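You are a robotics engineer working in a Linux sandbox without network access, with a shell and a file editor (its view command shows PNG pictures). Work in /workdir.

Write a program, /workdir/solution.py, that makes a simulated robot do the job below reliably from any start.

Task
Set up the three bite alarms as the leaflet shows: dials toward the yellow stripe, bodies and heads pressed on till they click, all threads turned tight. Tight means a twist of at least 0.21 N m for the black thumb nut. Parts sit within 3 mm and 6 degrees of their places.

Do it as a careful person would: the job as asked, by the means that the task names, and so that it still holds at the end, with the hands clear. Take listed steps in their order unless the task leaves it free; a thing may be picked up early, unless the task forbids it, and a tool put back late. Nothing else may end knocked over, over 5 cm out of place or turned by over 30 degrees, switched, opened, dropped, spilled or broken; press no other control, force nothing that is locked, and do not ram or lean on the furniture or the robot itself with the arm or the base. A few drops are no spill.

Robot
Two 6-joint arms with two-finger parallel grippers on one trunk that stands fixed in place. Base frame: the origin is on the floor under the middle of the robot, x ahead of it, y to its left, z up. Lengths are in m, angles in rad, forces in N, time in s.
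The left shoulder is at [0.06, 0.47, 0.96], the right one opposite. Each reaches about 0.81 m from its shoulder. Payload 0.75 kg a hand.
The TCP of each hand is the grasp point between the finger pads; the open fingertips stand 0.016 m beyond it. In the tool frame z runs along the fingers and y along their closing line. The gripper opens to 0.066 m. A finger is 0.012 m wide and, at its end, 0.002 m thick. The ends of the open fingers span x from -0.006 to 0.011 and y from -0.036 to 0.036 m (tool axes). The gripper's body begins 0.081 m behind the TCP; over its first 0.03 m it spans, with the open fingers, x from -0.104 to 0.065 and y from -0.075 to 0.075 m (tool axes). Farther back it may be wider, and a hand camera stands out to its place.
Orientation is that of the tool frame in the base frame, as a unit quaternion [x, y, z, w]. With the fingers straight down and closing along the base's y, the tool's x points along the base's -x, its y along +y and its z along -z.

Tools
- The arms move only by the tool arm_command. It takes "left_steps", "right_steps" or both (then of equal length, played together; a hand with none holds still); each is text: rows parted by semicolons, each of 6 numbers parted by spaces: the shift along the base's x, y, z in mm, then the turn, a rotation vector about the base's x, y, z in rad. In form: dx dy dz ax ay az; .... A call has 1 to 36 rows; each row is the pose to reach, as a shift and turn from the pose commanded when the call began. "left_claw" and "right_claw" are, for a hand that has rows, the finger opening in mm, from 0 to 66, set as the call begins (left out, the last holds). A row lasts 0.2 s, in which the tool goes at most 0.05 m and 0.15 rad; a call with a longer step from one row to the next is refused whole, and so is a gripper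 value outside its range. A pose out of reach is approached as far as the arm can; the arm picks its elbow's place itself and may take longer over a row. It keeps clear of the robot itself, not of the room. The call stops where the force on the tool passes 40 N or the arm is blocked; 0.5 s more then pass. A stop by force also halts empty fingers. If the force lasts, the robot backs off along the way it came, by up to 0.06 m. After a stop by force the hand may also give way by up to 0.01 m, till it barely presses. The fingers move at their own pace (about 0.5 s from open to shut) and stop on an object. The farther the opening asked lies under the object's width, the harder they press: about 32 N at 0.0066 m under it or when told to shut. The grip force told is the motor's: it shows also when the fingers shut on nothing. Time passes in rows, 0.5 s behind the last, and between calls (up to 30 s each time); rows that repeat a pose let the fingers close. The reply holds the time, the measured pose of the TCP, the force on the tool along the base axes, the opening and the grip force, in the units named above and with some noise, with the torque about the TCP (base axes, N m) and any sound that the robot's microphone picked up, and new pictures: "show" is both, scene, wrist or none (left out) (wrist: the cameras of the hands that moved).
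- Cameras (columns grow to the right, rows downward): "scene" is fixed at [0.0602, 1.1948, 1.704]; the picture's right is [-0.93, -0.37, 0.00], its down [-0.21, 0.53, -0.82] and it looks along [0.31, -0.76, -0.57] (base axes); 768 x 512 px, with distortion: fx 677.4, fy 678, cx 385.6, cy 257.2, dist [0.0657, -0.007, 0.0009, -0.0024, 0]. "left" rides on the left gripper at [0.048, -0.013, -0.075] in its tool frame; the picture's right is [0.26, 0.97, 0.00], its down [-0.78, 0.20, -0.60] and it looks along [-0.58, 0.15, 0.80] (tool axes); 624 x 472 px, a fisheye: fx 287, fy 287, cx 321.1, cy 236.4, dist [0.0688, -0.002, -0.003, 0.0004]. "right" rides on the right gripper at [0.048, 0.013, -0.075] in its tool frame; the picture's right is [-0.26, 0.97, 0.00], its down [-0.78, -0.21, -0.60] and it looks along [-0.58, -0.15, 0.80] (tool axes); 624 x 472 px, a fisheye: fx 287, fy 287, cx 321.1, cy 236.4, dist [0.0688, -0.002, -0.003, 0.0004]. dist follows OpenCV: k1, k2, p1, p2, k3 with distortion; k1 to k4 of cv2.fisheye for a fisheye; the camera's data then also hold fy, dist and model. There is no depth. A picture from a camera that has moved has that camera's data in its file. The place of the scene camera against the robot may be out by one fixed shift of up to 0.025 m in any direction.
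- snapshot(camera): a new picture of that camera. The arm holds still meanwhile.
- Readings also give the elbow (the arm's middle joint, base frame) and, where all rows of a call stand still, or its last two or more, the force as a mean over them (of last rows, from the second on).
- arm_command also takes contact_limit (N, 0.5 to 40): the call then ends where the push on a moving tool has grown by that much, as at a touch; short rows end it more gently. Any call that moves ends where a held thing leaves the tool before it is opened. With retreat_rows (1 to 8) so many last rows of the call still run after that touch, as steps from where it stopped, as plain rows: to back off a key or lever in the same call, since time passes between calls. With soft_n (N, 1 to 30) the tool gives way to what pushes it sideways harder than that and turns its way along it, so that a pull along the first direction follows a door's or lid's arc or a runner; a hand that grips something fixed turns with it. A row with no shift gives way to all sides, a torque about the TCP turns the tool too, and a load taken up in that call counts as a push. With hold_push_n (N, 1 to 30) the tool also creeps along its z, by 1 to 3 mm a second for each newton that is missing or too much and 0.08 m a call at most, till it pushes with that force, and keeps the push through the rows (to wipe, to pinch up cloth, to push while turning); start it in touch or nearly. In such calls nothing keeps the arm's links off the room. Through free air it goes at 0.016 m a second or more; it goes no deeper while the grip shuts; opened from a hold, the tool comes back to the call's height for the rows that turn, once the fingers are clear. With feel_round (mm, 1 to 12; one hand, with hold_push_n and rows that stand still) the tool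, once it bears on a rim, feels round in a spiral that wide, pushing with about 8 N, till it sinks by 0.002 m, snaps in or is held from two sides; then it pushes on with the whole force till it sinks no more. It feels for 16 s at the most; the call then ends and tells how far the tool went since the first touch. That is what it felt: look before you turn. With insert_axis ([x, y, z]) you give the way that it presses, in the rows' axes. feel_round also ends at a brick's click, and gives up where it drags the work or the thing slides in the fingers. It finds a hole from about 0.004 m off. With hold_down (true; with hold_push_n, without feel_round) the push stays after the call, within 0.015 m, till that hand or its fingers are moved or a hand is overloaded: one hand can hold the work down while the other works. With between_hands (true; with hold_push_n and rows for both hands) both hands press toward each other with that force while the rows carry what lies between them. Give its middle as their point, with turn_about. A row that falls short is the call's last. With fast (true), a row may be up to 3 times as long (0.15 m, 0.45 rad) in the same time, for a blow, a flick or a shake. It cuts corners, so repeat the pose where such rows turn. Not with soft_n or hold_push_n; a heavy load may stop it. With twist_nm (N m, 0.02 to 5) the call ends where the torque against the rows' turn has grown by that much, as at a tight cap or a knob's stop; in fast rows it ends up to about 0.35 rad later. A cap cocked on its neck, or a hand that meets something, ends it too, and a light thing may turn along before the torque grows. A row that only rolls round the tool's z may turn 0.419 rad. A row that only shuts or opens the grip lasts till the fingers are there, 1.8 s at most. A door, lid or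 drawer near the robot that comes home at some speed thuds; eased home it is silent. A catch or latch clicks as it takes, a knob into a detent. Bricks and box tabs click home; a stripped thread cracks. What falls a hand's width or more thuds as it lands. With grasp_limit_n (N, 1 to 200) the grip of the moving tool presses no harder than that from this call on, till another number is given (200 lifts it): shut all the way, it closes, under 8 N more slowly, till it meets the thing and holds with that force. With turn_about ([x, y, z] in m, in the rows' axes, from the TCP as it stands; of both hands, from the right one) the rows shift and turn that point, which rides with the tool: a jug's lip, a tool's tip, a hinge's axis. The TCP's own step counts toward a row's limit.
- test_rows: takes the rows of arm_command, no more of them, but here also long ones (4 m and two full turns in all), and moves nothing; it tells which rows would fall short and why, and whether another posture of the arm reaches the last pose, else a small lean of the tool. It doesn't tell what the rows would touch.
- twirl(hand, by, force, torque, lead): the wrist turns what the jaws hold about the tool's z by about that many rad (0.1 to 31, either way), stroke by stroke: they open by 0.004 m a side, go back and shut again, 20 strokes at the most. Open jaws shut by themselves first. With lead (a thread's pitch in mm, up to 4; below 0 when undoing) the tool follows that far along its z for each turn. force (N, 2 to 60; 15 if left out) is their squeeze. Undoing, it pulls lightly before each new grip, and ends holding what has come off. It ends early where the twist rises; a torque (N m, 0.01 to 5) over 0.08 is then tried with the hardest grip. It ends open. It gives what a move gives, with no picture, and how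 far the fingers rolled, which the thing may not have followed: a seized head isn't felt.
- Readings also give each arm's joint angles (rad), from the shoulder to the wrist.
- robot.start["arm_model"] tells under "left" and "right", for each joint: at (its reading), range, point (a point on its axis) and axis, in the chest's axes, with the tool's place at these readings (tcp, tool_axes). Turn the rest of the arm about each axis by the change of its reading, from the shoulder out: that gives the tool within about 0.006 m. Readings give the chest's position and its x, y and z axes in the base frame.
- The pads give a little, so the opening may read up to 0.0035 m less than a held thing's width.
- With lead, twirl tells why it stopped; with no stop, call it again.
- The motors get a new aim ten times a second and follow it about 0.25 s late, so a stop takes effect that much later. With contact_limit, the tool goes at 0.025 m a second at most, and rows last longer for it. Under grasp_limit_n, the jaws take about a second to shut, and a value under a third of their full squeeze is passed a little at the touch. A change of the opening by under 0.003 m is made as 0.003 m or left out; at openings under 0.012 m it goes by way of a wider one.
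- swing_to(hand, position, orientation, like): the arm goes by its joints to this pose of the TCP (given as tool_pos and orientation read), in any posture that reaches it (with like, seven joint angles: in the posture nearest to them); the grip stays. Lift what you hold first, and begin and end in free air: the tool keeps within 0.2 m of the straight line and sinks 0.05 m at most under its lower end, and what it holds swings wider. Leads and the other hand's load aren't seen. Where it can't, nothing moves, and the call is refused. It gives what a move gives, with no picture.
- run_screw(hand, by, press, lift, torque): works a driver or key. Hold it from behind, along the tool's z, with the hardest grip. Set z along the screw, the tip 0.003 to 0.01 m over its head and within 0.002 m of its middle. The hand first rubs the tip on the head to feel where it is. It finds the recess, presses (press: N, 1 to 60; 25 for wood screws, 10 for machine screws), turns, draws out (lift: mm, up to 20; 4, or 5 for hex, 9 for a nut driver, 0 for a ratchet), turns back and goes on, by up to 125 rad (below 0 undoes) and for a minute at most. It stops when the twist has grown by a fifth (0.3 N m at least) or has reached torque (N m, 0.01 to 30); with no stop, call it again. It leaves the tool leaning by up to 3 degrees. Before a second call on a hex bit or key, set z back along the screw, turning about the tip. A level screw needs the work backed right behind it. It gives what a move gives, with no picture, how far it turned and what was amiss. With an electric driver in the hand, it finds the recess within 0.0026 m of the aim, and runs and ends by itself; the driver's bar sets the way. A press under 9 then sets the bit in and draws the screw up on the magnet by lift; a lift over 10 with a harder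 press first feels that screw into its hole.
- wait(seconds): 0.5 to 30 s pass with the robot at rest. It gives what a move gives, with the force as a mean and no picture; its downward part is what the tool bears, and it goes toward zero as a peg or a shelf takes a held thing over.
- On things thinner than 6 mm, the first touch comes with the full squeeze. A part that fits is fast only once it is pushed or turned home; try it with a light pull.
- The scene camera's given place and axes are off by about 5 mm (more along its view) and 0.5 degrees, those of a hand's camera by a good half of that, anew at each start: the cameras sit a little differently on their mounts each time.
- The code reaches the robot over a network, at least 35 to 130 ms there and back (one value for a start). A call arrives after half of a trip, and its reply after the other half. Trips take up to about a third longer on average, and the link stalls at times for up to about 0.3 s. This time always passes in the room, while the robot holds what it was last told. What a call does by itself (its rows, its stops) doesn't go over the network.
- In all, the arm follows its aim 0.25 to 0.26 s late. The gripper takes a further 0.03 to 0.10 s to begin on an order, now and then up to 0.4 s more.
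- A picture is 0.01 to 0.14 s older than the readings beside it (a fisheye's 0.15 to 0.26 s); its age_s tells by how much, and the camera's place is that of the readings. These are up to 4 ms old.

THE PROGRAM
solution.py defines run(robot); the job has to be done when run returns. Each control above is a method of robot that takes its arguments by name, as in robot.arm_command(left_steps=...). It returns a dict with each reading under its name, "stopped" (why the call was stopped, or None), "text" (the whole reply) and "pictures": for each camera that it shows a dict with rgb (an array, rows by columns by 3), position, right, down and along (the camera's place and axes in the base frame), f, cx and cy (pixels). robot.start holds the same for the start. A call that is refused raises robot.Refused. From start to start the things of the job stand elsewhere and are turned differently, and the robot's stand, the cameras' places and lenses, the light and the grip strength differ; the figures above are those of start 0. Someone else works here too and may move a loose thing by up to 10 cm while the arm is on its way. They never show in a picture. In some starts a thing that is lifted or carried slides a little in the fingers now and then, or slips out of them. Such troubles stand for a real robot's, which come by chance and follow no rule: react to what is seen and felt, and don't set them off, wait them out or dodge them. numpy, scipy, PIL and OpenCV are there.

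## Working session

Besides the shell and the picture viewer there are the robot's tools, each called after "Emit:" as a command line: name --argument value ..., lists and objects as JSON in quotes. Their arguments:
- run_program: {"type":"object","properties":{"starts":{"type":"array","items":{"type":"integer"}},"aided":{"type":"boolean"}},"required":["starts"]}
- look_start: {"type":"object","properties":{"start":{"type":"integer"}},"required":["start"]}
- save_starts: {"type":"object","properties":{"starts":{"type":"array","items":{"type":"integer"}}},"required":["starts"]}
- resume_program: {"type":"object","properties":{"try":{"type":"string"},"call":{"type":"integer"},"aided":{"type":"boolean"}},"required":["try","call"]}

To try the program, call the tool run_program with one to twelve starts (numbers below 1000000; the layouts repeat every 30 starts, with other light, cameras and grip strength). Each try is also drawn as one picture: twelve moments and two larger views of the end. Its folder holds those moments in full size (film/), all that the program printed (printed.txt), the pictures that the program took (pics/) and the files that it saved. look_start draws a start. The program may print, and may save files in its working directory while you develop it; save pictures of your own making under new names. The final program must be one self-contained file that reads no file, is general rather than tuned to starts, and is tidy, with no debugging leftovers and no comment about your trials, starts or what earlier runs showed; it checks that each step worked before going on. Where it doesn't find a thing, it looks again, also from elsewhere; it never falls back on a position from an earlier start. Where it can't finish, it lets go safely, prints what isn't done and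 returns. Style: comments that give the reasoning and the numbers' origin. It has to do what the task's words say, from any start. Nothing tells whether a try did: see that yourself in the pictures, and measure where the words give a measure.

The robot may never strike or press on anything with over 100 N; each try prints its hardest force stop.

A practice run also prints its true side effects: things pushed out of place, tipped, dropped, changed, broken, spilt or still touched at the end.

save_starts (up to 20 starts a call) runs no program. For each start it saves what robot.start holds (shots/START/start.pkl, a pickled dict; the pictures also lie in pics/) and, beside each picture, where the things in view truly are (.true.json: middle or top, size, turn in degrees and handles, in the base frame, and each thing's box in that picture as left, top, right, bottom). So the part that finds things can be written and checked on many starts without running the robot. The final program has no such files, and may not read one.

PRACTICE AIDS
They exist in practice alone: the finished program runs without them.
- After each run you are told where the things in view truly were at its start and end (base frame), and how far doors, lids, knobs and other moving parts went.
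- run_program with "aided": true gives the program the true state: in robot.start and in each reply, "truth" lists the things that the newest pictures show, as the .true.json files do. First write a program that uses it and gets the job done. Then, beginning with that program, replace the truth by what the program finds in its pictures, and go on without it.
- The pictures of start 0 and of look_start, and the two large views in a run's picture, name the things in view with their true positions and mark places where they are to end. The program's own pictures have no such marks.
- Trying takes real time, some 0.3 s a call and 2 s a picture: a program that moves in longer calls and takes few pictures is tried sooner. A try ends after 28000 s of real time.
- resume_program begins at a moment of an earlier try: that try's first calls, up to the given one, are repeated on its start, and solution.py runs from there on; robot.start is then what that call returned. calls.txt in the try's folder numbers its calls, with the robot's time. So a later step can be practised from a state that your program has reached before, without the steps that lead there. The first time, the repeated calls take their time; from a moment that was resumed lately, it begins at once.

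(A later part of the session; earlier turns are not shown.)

```bash
cd /workdir; cat src/g_room.py src/h_looking.py
```

```text
# ---------------------------------------------------------------------------
# The room: what is where, kept up to date from every picture
# ---------------------------------------------------------------------------

# A thing on the table is free along it; the table holds its height and lean.
def standing(shift_mm, turn_deg):
    return spread((shift_mm, shift_mm, 0.2), (0.2, 0.2, turn_deg))


# One that has fallen may also lean on the plate's edge or on a dial.
FALLEN = spread((0, 0, 3), (4, 4, 0))
# Between the pads a thing can slide and swing, but hardly move along their closing line.
BETWEEN_PADS = spread((1.5, 0.7, 1.5), (1, 2, 1))
PINCH = np.array([3, 0, 10]) * MM   # where the fingertips bear, in the tool frame
UPRIGHT = Pose()


class Thing:
    def __init__(self, name, shape, period=2 * np.pi, colour=None):
        self.name, self.shape, self.colour = name, shape, colour
        self.period = period   # the turn about its z after which it looks the same
        self.pose = None       # None while not found
        self.rests = [UPRIGHT]   # how it may stand on the table
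        self.lookalikes = []   # shifts and turns after which many of its edges still fit
        self.sightings = 0
        self.grasps, self.lift = [], 0.03   # ways to take it, and how far it then goes straight up
        self.rescues = []      # ways to take it when it has fallen over
        self.misses = collections.Counter()   # failed tries by arm and heading
        self.risk = 3          # the planner's cost for putting it down on the way
        self.held = False
        self.place = None      # where it has been mounted
        self.state = None      # what the last picture told: 'seen', 'missed' or None (not in view)
        self.doubted = False   # whether a good view has missed it since it was last seen
        self.match = 0.0

    def correct(self, step):
        if self.pose:
            self.pose = self.pose + step

    def tumble(self):
        """From now on it may lie any way up."""
        self.rests = self.shape.rests()

    @property
    def tumbled(self):
        return len(self.rests) > 1

    def play(self, shift_mm, turn_deg):
        return standing(shift_mm, turn_deg) + FALLEN * self.tumbled

    def settled(self, pose):
        """The nearest pose in which it rests on the table."""
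        rest = max(self.rests, key=lambda rest: rest.R[2] @ pose.R[2])
        return upright(*pose.p[:2], 0, (pose @ rest.inv).yaw) @ rest


class Belief:
    """One covariance over the arms' errors and the things' poses (a Kalman filter).

    Because they share it, a picture ties the hand to the things in it to a fraction of a
    millimetre, though neither is known that well in the room.
    """

    def __init__(self, arms, things):
        sizes = [len(Arm.DOUBT)] * len(arms) + [6] * len(things)
        ends = np.cumsum(sizes)
        self.slots = {owner: slice(end - size, end)
                      for owner, size, end in zip(arms + things, sizes, ends)}
        self.cov = np.zeros((ends[-1], ends[-1]))
        for arm in arms:
            self.assume(arm, np.diag(Arm.DOUBT ** 2))

    def assume(self, owner, cov):
        slot = self.slots[owner]
        self.cov[slot, :] = self.cov[:, slot] = 0
        self.cov[slot, slot] = cov

    def loosen(self, owner, cov):
        self.cov[self.slots[owner], self.slots[owner]] += cov

    def tie(self, thing, base, play):
        """From now on the thing goes with its base, but for some play."""
        lever = np.eye(6)
        lever[:3, 3:] = np.cross(np.eye(3), thing.pose.p - base.pose.p).T
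        slot, rows = self.slots[thing], lever @ self.cov[self.slots[base]]
        self.cov[slot, :], self.cov[:, slot] = rows, rows.T
        self.cov[slot, slot] = rows[:, self.slots[base]] @ lever.T + play

    def moved(self, arm):
        """Fade the arm's rest error with its way since the last picture."""
        # Even a short way leaves a little doubt: the readings come in steps of 1.5 mrad.
        keep = min(arm.nearness(arm.q), 0.95)
        rest = slice(self.slots[arm].stop - 6, self.slots[arm].stop)
        self.cov[rest, :] *= keep
        self.cov[:, rest] *= keep
        self.cov[rest, rest] += (1 - keep ** 2) * np.diag(Arm.DOUBT[-6:] ** 2)
        arm.errors[-6:] *= keep
        arm.anchor = arm.q

    def view(self, arm, thing, pose):
        """How the state moves the thing against the arm's camera, and the doubt that follows."""
        H = np.zeros((6, len(self.cov)))
        H[:, self.slots[arm]] = -arm.sway(pose.p)
        H[:, self.slots[thing]] = np.eye(6)
        # The shapes and the lens are good to about 0.3 mm and 0.3 degrees.
        return H, H @ self.cov @ H.T + spread(0.3, 0.3)

    def update(self, H, before, after, step):
        """Take over a fit that moved the thing by `step` and shrank its doubt."""
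        gain = self.cov @ H.T @ np.linalg.inv(before)
        self.cov -= gain @ (before - after) @ gain.T
        self.cov = (self.cov + self.cov.T) / 2
        for owner, slot in self.slots.items():
            owner.correct(gain[slot] @ step)


class Sight:
    """One picture of an arm's camera, and the work of telling what it shows."""

    def __init__(self, room, arm, data):
        self.room, self.arm = room, arm
        self.picture, self.eye = Picture(data, arm.balance), arm.eye
        self.hand = [Item(fingers(round(arm.gap / MM)), arm.mount.inv, rides=True, measured=False)]

    def screens(self, but=None):
        """All that may hide something."""
        items = [Item(thing.shape, thing.pose, measured=False) for thing in self.room.things + [self.room.block]
                 if thing.pose and thing is not but and not thing.held]
        if self.arm.load not in (None, but):
            items.append(Item(self.arm.load.shape, self.arm.mount.inv @ self.arm.grip, None, True, False))
        return self.hand + items

    def reach(self, point, cov):
        """Three times the doubt about a point, in pixels."""
        distance = np.linalg.norm(point - self.eye.p)
        doubt = np.sqrt(np.linalg.eigvalsh(cov[:3, :3])[-1])
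        return int(np.clip(3 * doubt / distance * self.picture.focal[0], 6, 24))

    def try_pose(self, thing, pose, cov, reach):
        item = Item(thing.shape, pose, cov.copy())
        fit(self.picture, [item] + self.screens(thing), self.eye, reach=reach)
        return item

    def check(self, thing, again=True):
        """Refine a known thing's pose, or note that it is not where it should be."""
        belief, thing.state = self.room.belief, None
        middle = self.eye.inv @ (thing.pose @ thing.shape.middle)
        # Beyond 0.45 m a millimetre is less than two thirds of a pixel.
        if middle[2] < -thing.shape.radius or np.linalg.norm(middle) > 0.45:
            return
        H, cov = belief.view(self.arm, thing, thing.pose)
        reach = self.reach(thing.pose.p, cov)
        item = first = self.try_pose(thing, thing.pose, cov, reach)
        if item.seen < 10:
            return
        if again and not thing.place and (thing.sightings < 3 or reach > 10 or item.match < 0.6):
            item = self.second_opinion(thing, item, cov)
        step = item.pose - thing.pose
        thing.match = item.match
        surprise = step @ np.linalg.solve(cov, step)
        if item.match > 0.55 and surprise > 30 and again:
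            # Plainly there, but not quite where it was: it or the arm has given way.
            if item is not first:
                thing.pose, thing.sightings = thing.settled(item.pose), 0
            belief.loosen(thing, standing(1, 1) if thing.place else thing.play(4, 3))
            belief.loosen(self.arm, np.diag(Arm.DOUBT ** 2 * (np.arange(21) > 14)) * 4)
            self.check(thing, False)
        elif item.match > 0.45 and surprise < 40:
            thing.state, thing.doubted = 'seen', False
            thing.sightings += item.seen > 20
            belief.update(H, cov, item.cov, step)
            self.eye = self.arm.eye
            if thing.colour and thing.period > np.pi and self.dials_behind(thing, thing.pose):
                thing.pose = thing.pose @ upright(0, 0, 0, np.pi)
        else:
            thing.state = 'missed'
            thing.doubted |= item.seen > 20 and item.match < 0.3

    def second_opinion(self, thing, item, cov):
        """A fit can lock on a pose that only looks alike; take another if it matches clearly better."""
        poses = [thing.pose @ other for other in thing.lookalikes]
        if thing.tumbled:
            flipped = thing.pose @ Pose(2 * thing.shape.middle[2] * EZ, turn(np.pi * EX))
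            poses = [thing.settled(pose) for pose in poses + [flipped]]
        rivals = [self.try_pose(thing, pose, cov + standing(3, 5), 8) for pose in poses]
        best = max(rivals, key=lambda rival: rival.match * (rival.seen > 0.7 * item.seen), default=item)
        return self.try_pose(thing, best.pose, cov, 6) if best.match > item.match + 0.06 else item

    def dials_behind(self, body, pose):
        """A body's outline is the same from behind; only the dark panel tells its front."""
        eye = self.eye
        for face in (-1, 1):
            points = pose @ (cuboid([16.5 * face], (-9, 0, 9), (15, 25, 35, 48)) * MM)
            clear = unit(eye.p - points) @ pose.R[:, 0] * face > 0.3
            pixels = self.picture.project(eye.inv @ points)
            clear &= self.picture.shows(pixels)
            for item in self.screens(body):
                into = (eye @ item.in_camera(eye)).inv
                clear &= ~item.shape.hides(into @ eye.p, into @ points)
            if clear.sum() >= 5:
                painted = likeness(self.picture.at(pixels[clear][None]))[..., PAINTS.index(body.colour)]
                return painted.mean() > 0.75 if face < 0 else painted.mean() < 0.25
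        return False

    def check_load(self, floor):
        """Refine how the held thing sits in the fingers.  It may have slid down as far as `floor`."""
        arm, thing = self.arm, self.arm.load
        turned = np.kron(np.eye(2), arm.mount.R.T)

        def fitted(grip, cov):
            item = Item(thing.shape, arm.mount.inv @ grip, turned @ cov @ turned.T, True)
            fit(self.picture, [item] + self.screens(thing), self.eye, reach=12)
            return item

        item = first = fitted(arm.grip, arm.grip_cov)
        fall = max(((arm.tool @ arm.grip) @ thing.shape.cloud)[:, 2].min() - floor, 0)
        if fall > 0.008 or item.match < 0.8 * thing.match:
            like, hidden = likeness(self.picture.rgb), self.cover(self.hand)
            layers = [(np.where(hidden, 0, like[..., paints].max(-1) - 0.5), corners)
                      for paints, corners in thing.shape.blobs]
            area = self.mask(first.pose @ corners for _, corners in layers).sum() + 2000

            def worth(rival):
                """Upright edges fit anywhere along a slide: level ones and the paint covered count apart."""
                paint = sum(layer[self.mask([rival.pose @ corners])].sum() for layer, corners in layers)
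                return ((rival.match + rival.rungs) / 2 + 3.5 * max(paint, 0) / area
                        - 0.008 * angle_of(rival.pose - first.pose) - 9 * (rival.seen < 10))

            down = unit(-arm.tool.R[2] * (1, 0, 1))
            slides = np.arange(-0.012, min(fall, 0.04) + 0.003, 0.004)
            best = max((fitted(arm.grip + down * slide, BETWEEN_PADS) for slide in slides), key=worth)
            if best.match < 0.85 * thing.match:
                swings = [Pose(PINCH, about_y(swing * DEG)) @ Pose(-PINCH) for swing in (-24, -16, -8, 8, 16, 24)]
                best = max([best] + [fitted(swing @ arm.mount @ best.pose, BETWEEN_PADS) for swing in swings], key=worth)
            item = best if worth(best) > worth(first) + 0.1 else first
        thing.match = item.match
        thing.state = 'seen' if item.seen > 10 and item.match > 0.3 else 'missed'
        if thing.state == 'seen':
            arm.grip, arm.grip_cov = arm.mount @ item.pose, turned.T @ item.cov @ turned

    # -- finding things anew

    def mask(self, solids):
        """The pixels that these convex solids take, given by their corners in the camera's frame."""
        mask = np.zeros(self.picture.rgb.shape[:2], np.uint8)
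        for corners in solids:
            # Straight edges bend in a fisheye picture, so cut each solid into many points.
            mix = np.linspace(0, 1, 5)[:, None, None, None]
            points = (corners[:8, None] * mix + corners[None] * (1 - mix)).reshape(-1, 3)
            points = points[points[:, 2] > 0.005]
            if len(points):
                outline = cv2.convexHull((16 * self.picture.project(points)).round().astype(np.int32))
                cv2.fillConvexPoly(mask, outline, 1, shift=4)
        return mask > 0

    def cover(self, items):
        """The pixels that these items take, and those next to them."""
        mask = self.mask(item.in_camera(self.eye) @ corners for item in items for corners in item.shape.corners)
        return cv2.dilate(mask.astype(np.uint8), np.ones((3, 3))) > 0

    def on_level(self, pixel, height):
        eye = self.eye
        ray = eye.R @ self.picture.rays(np.array([pixel]))[0]
        return eye.p + ray * (height - eye.p[2]) / min(ray[2], -1e-3)

    def probes(self, shape, pose):
        """Pixels that should (weight above 0) and should not (below 0) have the shape's paints."""
        found = []
        for paints, corners in shape.blobs:
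            corners = (self.eye.inv @ pose) @ corners
            pixels = self.picture.project(corners).astype(np.float32)
            hull = cv2.convexHull(pixels, returnPoints=False)[:, 0]
            hull = np.r_[hull, hull[0]]
            way = np.r_[0, np.cumsum(np.linalg.norm(np.diff(pixels[hull], axis=0), axis=1))]
            # Straight edges bend in a fisheye picture, so the probes are spread out in space.
            points = np.stack([np.interp(np.linspace(0, way[-1], 24, endpoint=False), way, c)
                               for c in corners[hull].T], 1)
            rim, core = np.split(self.picture.project(np.r_[points, (points + points.mean(0)) / 2]), 2)
            out = unit(np.roll(rim, -1, 0) - np.roll(rim, 1, 0))[:, ::-1] * (1, -1)
            share = 1 / 24 / len(shape.blobs)
            found += [(paints, np.r_[rim - 2 * out, core], share / 2),
                      (paints[:1], rim + 2.5 * out, -share)]
        return found

    def guesses(self, thing, rest, layer, pixel, size):
        """Poses on the table that explain a blob, with their scores (1 at best)."""
        shape = thing.shape
        span = np.arange(-size, size + 1, 2)
        shifts = np.stack(np.meshgrid(span, span), -1).reshape(-1, 2)
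        anchor = rest @ shape.blobs[0][1].mean(0)
        period = thing.period if abs(rest.R[2, 2]) > 0.5 else 2 * np.pi
        # Steps of yaw that move the shape's far end by 5 mm.
        for yaw in np.arange(0, period, 0.005 / np.linalg.norm((rest.R @ (shape.high - shape.middle))[:2])):
            def placed(where):
                return Pose(self.on_level(where, anchor[2]) - about_z(yaw) @ anchor, about_z(yaw)) @ rest

            votes = 0
            for paints, pixels, weight in self.probes(shape, placed(pixel)):
                cells = np.clip(pixels.round().astype(int) + shifts[:, None], 0,
                                np.array(self.picture.rgb.shape[1::-1]) - 1)
                votes += weight * layer(paints)[cells[..., 1], cells[..., 0]].sum(1)
            yield votes.max(), placed(pixel + shifts[votes.argmax()])

    def blobs(self, thing, layer):
        """Middle and size (px) of the blobs on the table that might be a piece of this thing."""
        paints, corners = thing.shape.blobs[0]
        mask = cv2.morphologyEx((layer(paints[:1]) > 0.5).astype(np.uint8), cv2.MORPH_OPEN,
                                np.ones((3, 3)))
        _, _, stats, middles = cv2.connectedComponentsWithStats(mask)
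        sides = np.sort(np.ptp(corners, axis=0))
        for (_, _, width, height, area), pixel in zip(stats[1:], middles[1:]):
            point = self.on_level(pixel, np.mean([(rest @ corners)[:, 2] for rest in thing.rests]))
            scale = self.picture.focal[0] / np.linalg.norm(point - self.eye.p)
            # Someone may have moved it by 10 cm, and a dropped thing may bounce a little farther.
            near = not thing.pose or np.linalg.norm((point - thing.pose.p)[:2]) < 0.13 + thing.shape.radius
            if near and within_reach(point) and 0.15 < area / (sides[1] * sides[2] * scale ** 2) < 5:
                yield pixel, int(min(max(width, height, sides[2] * scale) / 2, 28))

    def search(self, wanted):
        """Look for these things among the blobs that no other thing explains."""
        if not wanted:
            return
        like = likeness(self.picture.rgb)
        like[~self.picture.shows(np.indices(like.shape[:2]).T[..., ::-1].swapaxes(0, 1))] = 0
        while wanted:
            taken = self.cover(self.hand + [Item(thing.shape, thing.pose) for thing in self.room.things
                                            if thing.state == 'seen' and thing.shape.radius < 0.1])
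            layer = functools.lru_cache(None)(lambda paints: like[..., paints].max(-1) * ~taken)
            finds = []
            for thing in {thing.pose or thing.shape: thing for thing in wanted[::-1]}.values():
                for (pixel, size), rest in itertools.product(self.blobs(thing, layer), thing.rests):
                    ranked = sorted(self.guesses(thing, rest, layer, pixel, size), key=lambda g: -g[0])
                    for score, pose in ranked[:4]:
                        if score > 0.6:
                            finds.append((self.weigh(thing, pose, score), thing, pose, tuple(pixel)))
            finds = sorted((find for find in finds if find[0] > 0), key=lambda find: -find[0])
            accepted, spent = [], []
            for _, thing, pose, blob in finds:
                twins = [other for other in wanted if other.shape is thing.shape]
                # One blob shows one thing; what else it holds is left for the next round.
                if twins and blob not in spent and not self.collides(thing, pose, wanted):
                    # Of equal things, take the one that was last seen nearest to here.
                    twin = min(twins, key=lambda twin: np.linalg.norm(twin.pose.p - pose.p) if twin.pose else 0.04)
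                    if self.accept(twin, pose):
                        accepted, spent = accepted + [twin], spent + [blob]
                        wanted = [other for other in wanted if other is not twin]
            if not accepted:
                return

    def collides(self, thing, pose, but):
        """Whether the thing, at this pose, would have its middle in or right by another."""
        middle = pose @ thing.shape.middle[None]
        return any(other.shape.distance(other.pose.inv @ middle) < 0.005
                   for other in self.room.things + [self.room.block]
                   if other.pose and not other.held and other not in but)

    def weigh(self, thing, pose, score):
        """Fit a guess's edges; its worth is 0 unless both edges and paints agree."""
        sway = self.arm.sway(pose.p)
        slot = self.room.belief.slots[self.arm]
        item = self.try_pose(thing, pose, sway @ self.room.belief.cov[slot, slot] @ sway.T
                             + thing.play(10, 10), 6)
        good = item.match * score > thing.shape.merit and item.seen > 12
        return item.seen * (item.match - 0.3) * score * good

    def accept(self, thing, pose):
        if thing.shape.radius < 0.1 and pose.lean < 0.1:
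            # Of two ways round that look alike, take the one that faces the robot.
            pose = upright(*pose.p, wrap(pose.yaw, np.pi))
        before, thing.pose, thing.sightings = thing.pose, pose, 0
        self.room.belief.assume(thing, thing.play(20, 10))
        self.check(thing)
        if thing.state != 'seen':
            thing.pose, thing.doubted = before, True
        return thing.state == 'seen'


def within_reach(point):
    """On the part of the table that an arm can work on."""
    return point[0] > 0.2 and math.hypot(point[0] - 0.06, abs(point[1]) - 0.47) < 0.78
class Room:
    """The arms, the things, and the pictures that keep their places known."""

    def __init__(self, robot):
        self.robot = robot
        self.arms = [Arm(robot, 'left'), Arm(robot, 'right')]
        post, nut, battery = post_shape(), nut_shape(), battery_shape()
        self.plate = Thing('plate', plate_shape())
        self.bar = Thing('bar', bar_shape())
        self.posts = [Thing('post', post, np.pi / 2) for _ in POSTS_Y]
        self.nuts = [Thing('nut', nut, 0.1) for _ in POSTS_Y]
        self.bodies = {c: Thing(c + ' body', body_shape(c), colour=c) for c in PEGS_Y}
        self.batteries = [Thing('battery', battery, np.pi) for _ in PEGS_Y]
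        self.heads = {c: Thing(c + ' head', head_shape(c), np.pi, c) for c in PEGS_Y}
        self.things = [self.plate, self.bar, *self.bodies.values(), *self.heads.values(),
                       *self.posts, *self.batteries, *self.nuts]
        self.block = Thing('block', block_shape())
        square = (0, 90, 180, -90)
        for things, heights, widths in (
                (self.posts, (60, 85), dict.fromkeys(square, 16)),
                ([self.bar], [21], {0: 10.5, 180: 10.5}),   # by its middle peg
                (self.nuts, [12.5], dict.fromkeys(range(-90, 91, 15), 30)),
                (self.bodies.values(), (40, 52), {0: 44, 180: 44}),
                (self.batteries, [38], dict(zip(square, (26.2, 17.5) * 2))),
                (self.heads.values(), [26], dict(zip(square, (44, 32) * 2)))):
            for thing in things:
                thing.grasps = grasps(heights, widths, range(10, 71, 5))
                thing.rescues = grasps(heights[-1:], widths, range(-170, 181, 10))
        for thing in self.bodies.values():
            thing.rescues += grasps([53], {90: 33, -90: 33}, range(-170, 181, 10))   # above the dials
        for thing in self.posts:
            thing.rests, thing.lift = [Pose(0.006 * EZ)], 0.04   # in the block's holes
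            thing.risk = 8   # standing free, it tips at 8 degrees
        for thing in (self.plate, self.bar):
            thing.lookalikes = [Pose(slide * MM * EY) for slide in (-36, -24, -12, 12, 24, 36)]
        for thing in [*self.bodies.values(), *self.heads.values(), *self.batteries]:
            thing.lookalikes = [upright(0, 0, 0, -np.pi / 2), upright(0, 0, 0, np.pi / 2)][:1 + (thing.period > np.pi)]
        self.belief = Belief(self.arms, self.things)
        for arm in self.arms:
            self.mount_camera(arm, robot.start['pictures'][arm.name])

    def mount_camera(self, arm, data):
        """Balance the camera's colours on the table, and find its true place from the fingers."""
        r, g, b = np.moveaxis(data['rgb'].astype(float), -1, 0)
        wood = (r > g) & (g > b) & (r - b > 0.25 * r) & (r > 70)
        arm.balance = (WOOD / np.median(data['rgb'][wood], 0)).astype(np.float32)
        axes = Rotation.from_matrix(np.array([data['right'], data['down'], data['along']]).T)
        tool = Pose(arm.reply[arm.name + '_tool_pos'],
                    Rotation.from_quat(arm.reply[arm.name + '_orientation']).as_matrix())
        told = Pose(data['position'], axes.as_matrix()).inv @ tool
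        picture, outline = Picture(data, arm.balance), finger_outline(arm.gap)
        tries = [Item(outline, told + depth * MM * EZ, spread(3, 0.3), True) for depth in range(-8, 9, 4)]
        for item in tries:
            fit(picture, [item], reach=18)
        arm.mount = max(tries, key=lambda item: item.match).pose.inv

    def place_block(self):
        """The block shows too little against the table; it lies under the two posts, square to them."""
        a, b = sorted(self.posts, key=lambda post: post.pose.p[1])
        x, y, _ = b.pose.p - a.pose.p
        self.block.pose = upright(*(a.pose.p + b.pose.p)[:2] / 2, 0, math.atan2(-x, y))
        for post in self.posts:
            post.pose = Pose(post.pose.p, self.block.pose.R)
            self.belief.loosen(post, spread(0.5, 1))

    def points(self, without=()):
        """Points on all the things that a hand must keep clear of."""
        return np.vstack([thing.pose @ thing.shape.cloud for thing in self.things + [self.block]
                          if thing.pose and not thing.held and thing not in without] + [-9 * EZ])

    def finished_stand(self):
        """Points on the stand as it will be with everything mounted."""
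        parts = [(self.posts[0], y, 8) for y in POSTS_Y] + [(self.bar, 0, 108)]
        for colour, y in PEGS_Y.items():
            parts += [(self.bodies[colour], y, 122), (self.heads[colour], y, 184)]
        return np.vstack([self.plate.pose @ (thing.shape.cloud + np.array([0, y, z]) * MM)
                          for thing, y, z in parts])

    def loose(self):
        return [thing for thing in self.things if not (thing.held or thing.place or thing is self.plate)]

    def astray(self):
        """The things whose place is not known."""
        return [thing for thing in self.things
                if not thing.pose or (thing.doubted and thing in self.loose())]

    def see(self, arm, floor=0.0):
        """Take in the picture of the arm's last call, and search it for the things gone astray."""
        sight = Sight(self, arm, arm.picture)
        self.belief.moved(arm)
        if arm.load:
            sight.check_load(floor)
        for thing in self.things:
            if thing.pose and not thing.held:
                sight.check(thing)
        sight.search(self.astray())
        if not self.block.pose and all(post.pose for post in self.posts):
            self.place_block()
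```

```bash
cd /workdir; cat src/i_planning.py src/j_skills.py
```

```text
# ---------------------------------------------------------------------------
# Planning: which hand takes a thing how, and by which way it travels
# ---------------------------------------------------------------------------

class Grasp:
    """The tool's pose in a thing's frame, and the thing's width between the fingers."""

    def __init__(self, height, width, heading, tilt):
        self.pose = Pose(height * MM * EZ, pointing(tilt * DEG, heading * DEG)) @ Pose(-PINCH)
        self.width, self.tilt, self.height, self.heading = width * MM, tilt, height, heading
        self.opening = min(self.width + 0.022, OPEN)


def grasps(heights, widths, tilts):
    """Grasps at these heights (mm), with the width (mm) for each heading, at these tilts (degrees)."""
    return [Grasp(height, width, heading, tilt) for height in heights
            for heading, width in widths.items() for tilt in tilts]


def shortfall(value, good):
    return max(0.0, 1 - value / good) ** 2


class Space:
    """The free room for an arm's hand among these points of the things."""

    def __init__(self, arm, points):
        self.arm, self.points = arm, points

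    def clearance(self, tool, gap, load=None):
        """Distance of the hand from the things; with a load, also of that and from the table."""
        near = self.points[np.linalg.norm(self.points - tool @ (0, 0, -0.08), axis=1) < 0.28]
        shape = hand(round(gap / MM))
        # The fingertips may come right down to the table.
        least = (tool @ shape.cloud[shape.cloud[:, 2] < 0])[:, 2].min()
        if len(near):
            least = min(least, shape.distance(tool.inv @ near))
        if load:
            pose = tool @ self.arm.grip
            least = min(least, (pose @ load.shape.cloud)[:, 2].min(),
                        load.shape.distance(pose.inv @ self.points))
        return least

    def strain(self, tool):
        """A cost for holding this pose: high near a straight elbow or wrist, endless beyond."""
        q = self.arm.joints(tool)
        # Nearer to straight than this, the robot's own solver falls short of the rows.
        if q is None or q[2] - CRANK < 0.3 or q[4] < 0.3:
            return np.inf
        # A wrist nearer than 0.22 m brings the gripper's body against the robot's own.
        if (tool @ (0, 0, -HAND))[0] < 0.22:
            return np.inf
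        # A hard press needs an aim about 0.07 rad beyond where the shoulder stands.
        spare = np.abs(self.arm.limits - q[:, None]).min() - 0.07
        return (6 * shortfall(q[2] - CRANK, 0.8) + 3 * shortfall(q[4], 0.8) + 2 * shortfall(spare, 0.12)
                + 4 * (spare < 0) + 0.1 * q[3] ** 2 + 0.02 * q[5] ** 4)

    def cost(self, pose, hold, opening, rise):
        """What it costs to take or leave a thing at `pose`, with a straight way `rise` above it."""
        tool = pose @ hold
        cost = self.strain(tool)
        if cost == np.inf:
            return cost
        cost = max(cost, self.strain(tool + rise * EZ))
        # The camera should see the thing's foot: the picture ends 0.8 rad from its middle.
        _, down, ahead = (tool @ self.arm.mount).inv @ (pose.p - 0.01 * EZ)
        cost += 4 * ramp(math.atan2(-down, ahead), 0.65, 0.95)
        # The leaflet stands behind the parts, so the hand had best not reach far past them.
        cost += 4 * ramp((tool @ hand(66).cloud)[:, 0].max(), 0.70, 0.76)
        for where in (tool, backed(tool), tool + rise * EZ):
            if cost < np.inf:
                clearance = self.clearance(where, opening)
                cost += 2 * shortfall(clearance, 0.02) if clearance > 0.003 else np.inf
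        return cost if self.strain(backed(tool)) < np.inf else np.inf

    def route(self, goal, gap):
        """Joint angles to pass on the way to the angles `goal`, if possible 15 mm clear of everything."""
        arm = self.arm
        ends = [arm.tool, arm.tool_at(goal)]
        leeway = [self.clearance(end, gap, arm.load) for end in ends]

        @functools.lru_cache(None)
        def margin(a, b):
            """By how much the straight joint move keeps its distance; near the ends less will do."""
            a, b = np.array(a), np.array(b)
            count = int(np.abs(b - a).max() / 0.04) + 2
            tools = [arm.tool_at(q) for q in np.linspace(a, b, count)]
            return min(self.clearance(tool, gap, arm.load) - min(
                0.015, *(room - 0.002 + 0.15 * np.linalg.norm(tool.p - end.p)
                         for room, end in zip(leeway, ends))) for tool in tools)

        def detours(end, q):
            inward, back = unit((arm.shoulder - end.p) * (1, 1, 0)), unit(end.R[:, 2] * (-1, -1, 0))
            for shift in [up * EZ + far * inward for up, far in (
                    (0.04, 0), (0.02, 0.05), (0.08, 0.03), (0.03, 0.12), (0.14, 0.08), (0.12, 0.2),
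                    (0.22, 0.15))] + [0.01 * EZ + 0.06 * back, 0.04 * EZ + 0.1 * back]:
                if self.strain(end + shift) < np.inf:
                    yield tuple(arm.joints(end + shift))
            yield tuple(q)

        routes = sorted(([tuple(arm.q), a, b, tuple(goal)] for a in detours(ends[0], arm.q)
                         for b in detours(ends[1], goal)),
                        key=lambda route: np.linalg.norm(np.diff(route, axis=0), axis=1).sum())
        for least, route in itertools.product((0, -0.004, -0.008), routes):
            if all(margin(*leg) >= least for leg in (route[0:2], route[2:4], route[1:3])):
                return [np.array(b) for a, b in zip(route, route[1:]) if a != b]
        raise Trouble('no free way')


def backed(tool):
    """Where the open hand stands before a grasp and after letting go: 45 mm back along its fingers."""
    return tool @ Pose(-0.045 * EZ)


def from_above(tool):
    """Whether the fingers point down more than level, and close about level."""
    return tool.R[2, 2] < -0.25 and abs(tool.R[2, 1]) < 0.3


def options(arms, points, thing, pose, rise):
    """(cost, arm, grasp) for each way to hold the thing at this pose, the cheapest first."""
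    found = [(Space(arm, points).cost(pose, grasp.pose, grasp.opening, rise) + thing.misses[arm, grasp.heading],
              arm, grasp) for arm in arms for grasp in (thing.rescues if pose.lean > 0.5 else thing.grasps)
             if from_above(pose @ grasp.pose)]
    return sorted((option for option in found if option[0] < np.inf), key=lambda option: option[0])


def varied(found):
    """Of the four best pairs of arm and heading, the cheapest option and two with other tilts."""
    kinds = {}
    for option in found:
        same = kinds.setdefault((option[1], option[2].heading), [])
        if len(same) < 3 and all(abs(option[2].tilt - other[2].tilt) >= 15 for other in same):
            same.append(option)
    return sum(list(kinds.values())[:4], [])


def in_middle(point):
    """From 0 to 1: how far a point is in the strip that both arms reach, where they hand things over."""
    return ramp(abs(point[1]), 0.25, 0.15)


def free_spots(points, thing, half_width, rest=UPRIGHT, yaws=(-25, 0, 25)):
    """Poses on the table in front of the stand, with room for the fingers around them."""
    rows = np.arange(0.025 - half_width, 0.03 + half_width, 0.05)
    rest = rest + (rest.R @ thing.shape.middle) * (-1, -1, 0)
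    for x, y in itertools.product((0.33, 0.38, 0.43, 0.48), rows):
        if np.linalg.norm(points[:, :2] - (x, y), axis=1).min() > min(thing.shape.radius / 2, 0.02) + 0.03:
            for yaw in yaws:
                spot = upright(x, y, 0, yaw * DEG) @ rest
                if thing.shape.distance(spot.inv @ points) > 0.02:
                    yield spot


def best_at(spot, found, points, weight=1):
    """The option that costs least if its grasp must also serve at this spot."""
    return min(((weight * cost + Space(arm, points).cost(spot, grasp.pose, grasp.opening, 0.03), arm, grasp)
                for cost, arm, grasp in found), key=lambda option: option[0], default=(np.inf, None, None))


def cheapest(carries, thing):
    return min(carries, key=lambda carry: carry[0], default=(np.inf, thing, None, None, None))


def plan(room, thing, places, rise):
    """The next carry toward one of `places`: (cost, thing, arm, grasp, where it ends).

    No hand reaches both the far parts and all of the stand, and a grasp steep enough to get
    between other parts is too steep for the stand.  The thing is then put down on the way.
    """
    points = room.points([thing])
    takes = options(room.arms, points, thing, thing.pose, thing.lift)
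    if thing.pose.lean > 0.5:
        return plan_upright(room, thing, takes)
    leaves = {place: options(room.arms, points, thing, place, rise) for place in places}
    # Placing needs the better posture, so it counts twice.
    plans = [(first + 2 * last, thing, arm, grasp, place) for first, arm, grasp in takes for place in places
             for last, other, same in leaves[place] if other is arm and same is grasp]
    leaves = sorted(sum(leaves.values(), []), key=lambda option: option[0])
    direct = min((carry[0] for carry in plans), default=np.inf)
    if takes and leaves and direct > takes[0][0] + 2 * leaves[0][0] + thing.risk:
        for spot in free_spots(points, thing, 0.225):
            first, arm, grasp = best_at(spot, varied(takes), points)
            if first < np.inf:
                last = best_at(spot, varied(leaves), points, 2)[0]
                plans.append((first + last + thing.risk, thing, arm, grasp, spot))
    return cheapest(plans, thing)


def plan_upright(room, thing, takes):
    """A carry, as above, that stands a fallen thing up, or else lays it where that can be done."""
    points = np.vstack([room.points([thing]), room.finished_stand()])
    plans = []
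    for rest in thing.rests[:5]:
        fitting = [option for option in takes if from_above(rest @ option[2].pose)][:12]
        # With these tilts the fingers point down both before and after the thing is stood up.
        later = [(4, arm, grasp) for arm in room.arms for grasp in thing.rescues
                 if grasp.tilt in (40, 60) and from_above(rest @ grasp.pose)]
        spots = free_spots(points, thing, 0.425, rest, range(-180, 180, 30)) if fitting else ()
        for spot in sorted(spots, key=lambda spot: np.linalg.norm(spot.p - thing.pose.p))[:200]:
            cost, arm, grasp = best_at(spot, fitting, points)
            if cost < np.inf:
                rest_of_way = best_at(spot, later, points)[0] if rest.lean else abs(wrap(spot.yaw, thing.period))
                plans.append((cost + rest_of_way, thing, arm, grasp, spot))
    return cheapest(plans, thing)


def plan_aside(room, thing, other):
    """A carry, as above, to a spot where the thing is easy to take and out of the way to `other`."""
    points = room.points([thing])
    takes = varied(options(room.arms, points, thing, thing.pose, thing.lift))
    points = np.vstack([points, room.finished_stand()])
    ways = options(room.arms, room.points(room.loose()), other, other.pose, other.lift)[:6]
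    reserved = np.vstack([points] + [other.pose @ backed(grasp.pose) @ hand(66).cloud for _, _, grasp in ways])
    # Most parts go onto the stand with the fingers about 55 degrees off upright.
    later = [(0, arm, grasp) for arm in room.arms for grasp in thing.grasps
             if grasp.heading == 0 and grasp.tilt == 55]
    plans = []
    for spot in free_spots(reserved[reserved[:, 2] < 0.12], thing, 0.425) if takes else ():
        first, arm, grasp = best_at(spot, takes, points)
        plans.append((first + min(best_at(spot, later, points)[0], 3) + 2 * in_middle(spot.p),
                      thing, arm, grasp, spot))
    return cheapest(plans, thing)
# ---------------------------------------------------------------------------
# Handling: looking round, taking, carrying and putting down
# ---------------------------------------------------------------------------

# Where an arm looks from: x and y (toward its own side) of the TCP, its height, the tilt and the roll.
# Together the pictures cover all that the arm can reach, and each spot from two sides.
VIEWS = ((0.40, 0.05, 0.22, 12, 0), (0.27, 0.15, 0.20, 0, 0), (0.42, 0.24, 0.21, 10, 0),
         (0.42, 0.44, 0.21, 10, 0), (0.54, 0.34, 0.21, 12, 0), (0.29, 0.40, 0.20, 0, 0),
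         (0.53, 0.17, 0.23, 28, 0), (0.55, 0.52, 0.22, 12, 0),
         (0.64, 0.28, 0.19, 35, 150), (0.50, 0.18, 0.19, 30, 150), (0.58, 0.46, 0.19, 30, 150))
REST = (0.30, 0.52, 0.28, 10, 0)
FRONT = (0.45, 0.05, 0.30, 35, 0)   # shows the whole stand


class Hands:
    def __init__(self, robot):
        self.room = Room(robot)
        self.arms = self.room.arms
        for arm in self.arms:
            arm.swing(self.posture(arm, REST))
        self.busy = None     # the arm that is away from its rest
        self.fruitless = 0   # searches that found nothing

    @staticmethod
    def posture(arm, view):
        x, y, z, tilt, roll = view
        return joints_for(Pose(np.array([x, arm.side * y, z]) - arm.shoulder,
                               pointing(tilt * DEG) @ about_z(arm.side * roll * DEG)))

    def look(self, arm, floor=0.0):
        """Take in the picture that ended the arm's last move."""
        thing = arm.load
        slipped = thing and arm.gap < 0.003
        if slipped:
            pose = arm.tool @ arm.grip
            thing.tumble()
            thing.held, thing.doubted, thing.sightings, arm.load = False, True, 0, None
            # Right over its place, it has most likely dropped into it.
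            over = arm.goal and arm.goal.height(pose) < np.inf
            thing.pose = arm.goal.pose if over else thing.settled(pose)
            self.room.belief.assume(thing, spread((2, 2, 8), 3) if over else thing.play(10, 10))
        self.room.see(arm, floor)
        if slipped:
            raise Trouble('the %s slipped out of the fingers' % thing.name)

    def move(self, arm, tool, **options):
        arm.go(tool, show=True, **options)
        self.look(arm)

    def travel(self, arm, q, look=True):
        """Take the arm to the joint angles q, clear of the things, with the other one at rest."""
        if self.busy not in (None, arm):
            self.park(self.busy)
        self.busy = arm
        for _ in range(3):
            route = Space(arm, self.room.points()).route(q, arm.gap if arm.load else OPEN)
            arm.follow(route, claw=None if arm.load else OPEN, show=look)
            if look:
                self.look(arm)
            if not arm.stopped:
                return
        raise Trouble('the %s arm was stopped on its way' % arm.name)

    def park(self, arm):
        self.travel(arm, self.posture(arm, REST), look=False)
        self.busy = None

    def survey(self):
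        """Look from place after place until everything has been seen twice."""
        for views in (VIEWS[:5], VIEWS[5:]):
            for arm in sorted(self.arms, key=lambda arm: arm is not self.busy):
                for view in views:
                    if not all(thing.pose and (thing.sightings > 1 or view in VIEWS[5:]) for thing in self.room.things):
                        self.travel(arm, self.posture(arm, view))
        self.find(self.room.plate)

    def find(self, thing):
        """Look for a thing gone astray, first from where its last place shows best."""
        def remoteness(option):
            arm, view = option
            # The camera looks at the table about 0.12 m ahead of the fingers.
            ahead = np.array([view[0] + 0.12 * (view[4] == 0), arm.side * view[1]])
            return np.linalg.norm(ahead - thing.pose.p[:2]) if thing.pose else -arm.side

        for count, (arm, view) in enumerate(sorted(itertools.product(self.arms, VIEWS), key=remoteness)):
            if thing not in self.room.astray():
                return
            if count == 2 and thing in self.room.loose():
                thing.tumble()   # it may have been knocked over
            if count == 6:
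                thing.pose = None   # it may be anywhere
            # Each new search looks from a little elsewhere.
            self.travel(arm, self.posture(arm, np.add(view, (0, (0, 0.04, -0.04)[self.fruitless % 3], 0, 0, 0))))
        if thing in self.room.astray():
            self.fruitless += 1
            raise Trouble('the %s is nowhere to be seen' % thing.name)

    def take(self, arm, thing, grasp):
        planned = thing.pose

        def goal():
            """The tool's pose for the grasp, as long as the thing stays where the plan has it."""
            shift = np.linalg.norm(thing.pose @ thing.shape.middle - planned @ thing.shape.middle)
            if thing.doubted or shift > 0.012 or angle_of(thing.pose - planned) > 15:
                raise Trouble('the %s is not where it was' % thing.name)
            return thing.pose @ grasp.pose

        self.travel(arm, arm.reach(backed(goal())))
        thing.doubted |= thing.state != 'seen'
        self.move(arm, goal(), claw=grasp.opening)
        try:
            for _ in range(3):
                off = (goal() @ Pose(PINCH)) - (arm.tool @ Pose(PINCH))
                # Along the pads the grasp must be right; across them the fingers centre the thing.
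                if (np.abs(off[:3] @ arm.tool.R) < (0.002, 0.003, 0.0025)).all() and angle_of(off) < 2.5:
                    break
                self.move(arm, goal())
            arm.set_claw(0, 5)
            # The pads give, so the opening reads up to 3.5 mm under the width.
            if not -0.005 < arm.gap - grasp.width < 0.002:
                thing.misses[arm, grasp.heading] += 1
                thing.sightings = 0
                self.room.belief.loosen(thing, standing(4, 10))
                raise Trouble('the fingers missed the %s' % thing.name)
        except Trouble:
            self.draw_back(arm, grasp.opening)
            raise
        # The fingers centre the thing and square it up to their pads.
        slip = (arm.tool.inv @ thing.pose @ grasp.pose) - Pose()
        arm.grip = (Pose() + slip * (1, 0, 1, 0, 1, 0)) @ grasp.pose.inv
        arm.load, arm.grip_cov, arm.goal = thing, spread(1.5, 2), None
        thing.held, thing.rests[0] = True, UPRIGHT
        self.move(arm, arm.tool + thing.lift * EZ)

    def draw_back(self, arm, gap):
        """Open the fingers, which takes them up to four rows, and draw them back."""
        arm.send([arm.neutral], rest=1)
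        self.move(arm, backed(arm.tool), claw=gap, wait=4)

    def let_go(self, arm, pose, base=None):
        """Leave the held thing at this pose, on the table or on a base, and look at it."""
        thing = arm.load
        thing.pose, thing.held, arm.load = pose, False, None
        if base:
            self.room.belief.tie(thing, base, spread((1, 1, 2), 1.5))
        else:
            self.room.belief.assume(thing, thing.play(3, 3))
            # One that had fallen may have been taken for the wrong way up.
            thing.sightings *= not thing.tumbled
        self.draw_back(arm, arm.gap + 0.018)

    def put_down(self, arm, spot):
        self.travel(arm, arm.reach((spot + 0.015 * EZ) @ arm.grip.inv))
        for depth in (0.002, 0.005, 0.008):
            self.move(arm, (spot + -depth * EZ) @ arm.grip.inv, push=1)
            pose = arm.tool @ arm.grip
            if pose.p[2] < spot.p[2] + 0.002:
                break
        self.let_go(arm, arm.load.settled(pose))

    def set_aside(self, arm):
        """Put the held thing on the best free spot that can be reached with the grip as it is."""
        space, thing = Space(arm, self.room.points()), arm.load
        spots = [spot for rest in thing.rests if from_above(rest @ arm.grip.inv)
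                 for spot in free_spots(space.points, thing, 0.425, rest, range(-180, 180, 30))]
        cost, spot = min(((space.cost(spot, arm.grip.inv, arm.gap + 0.018, 0.03) + 3 * spot.lean
                           + abs(wrap(spot.yaw, thing.period)), spot) for spot in spots),
                         key=lambda pair: pair[0], default=(np.inf, None))
        if cost == np.inf:
            raise Trouble('no room to put the %s down' % thing.name)
        self.put_down(arm, spot)
```

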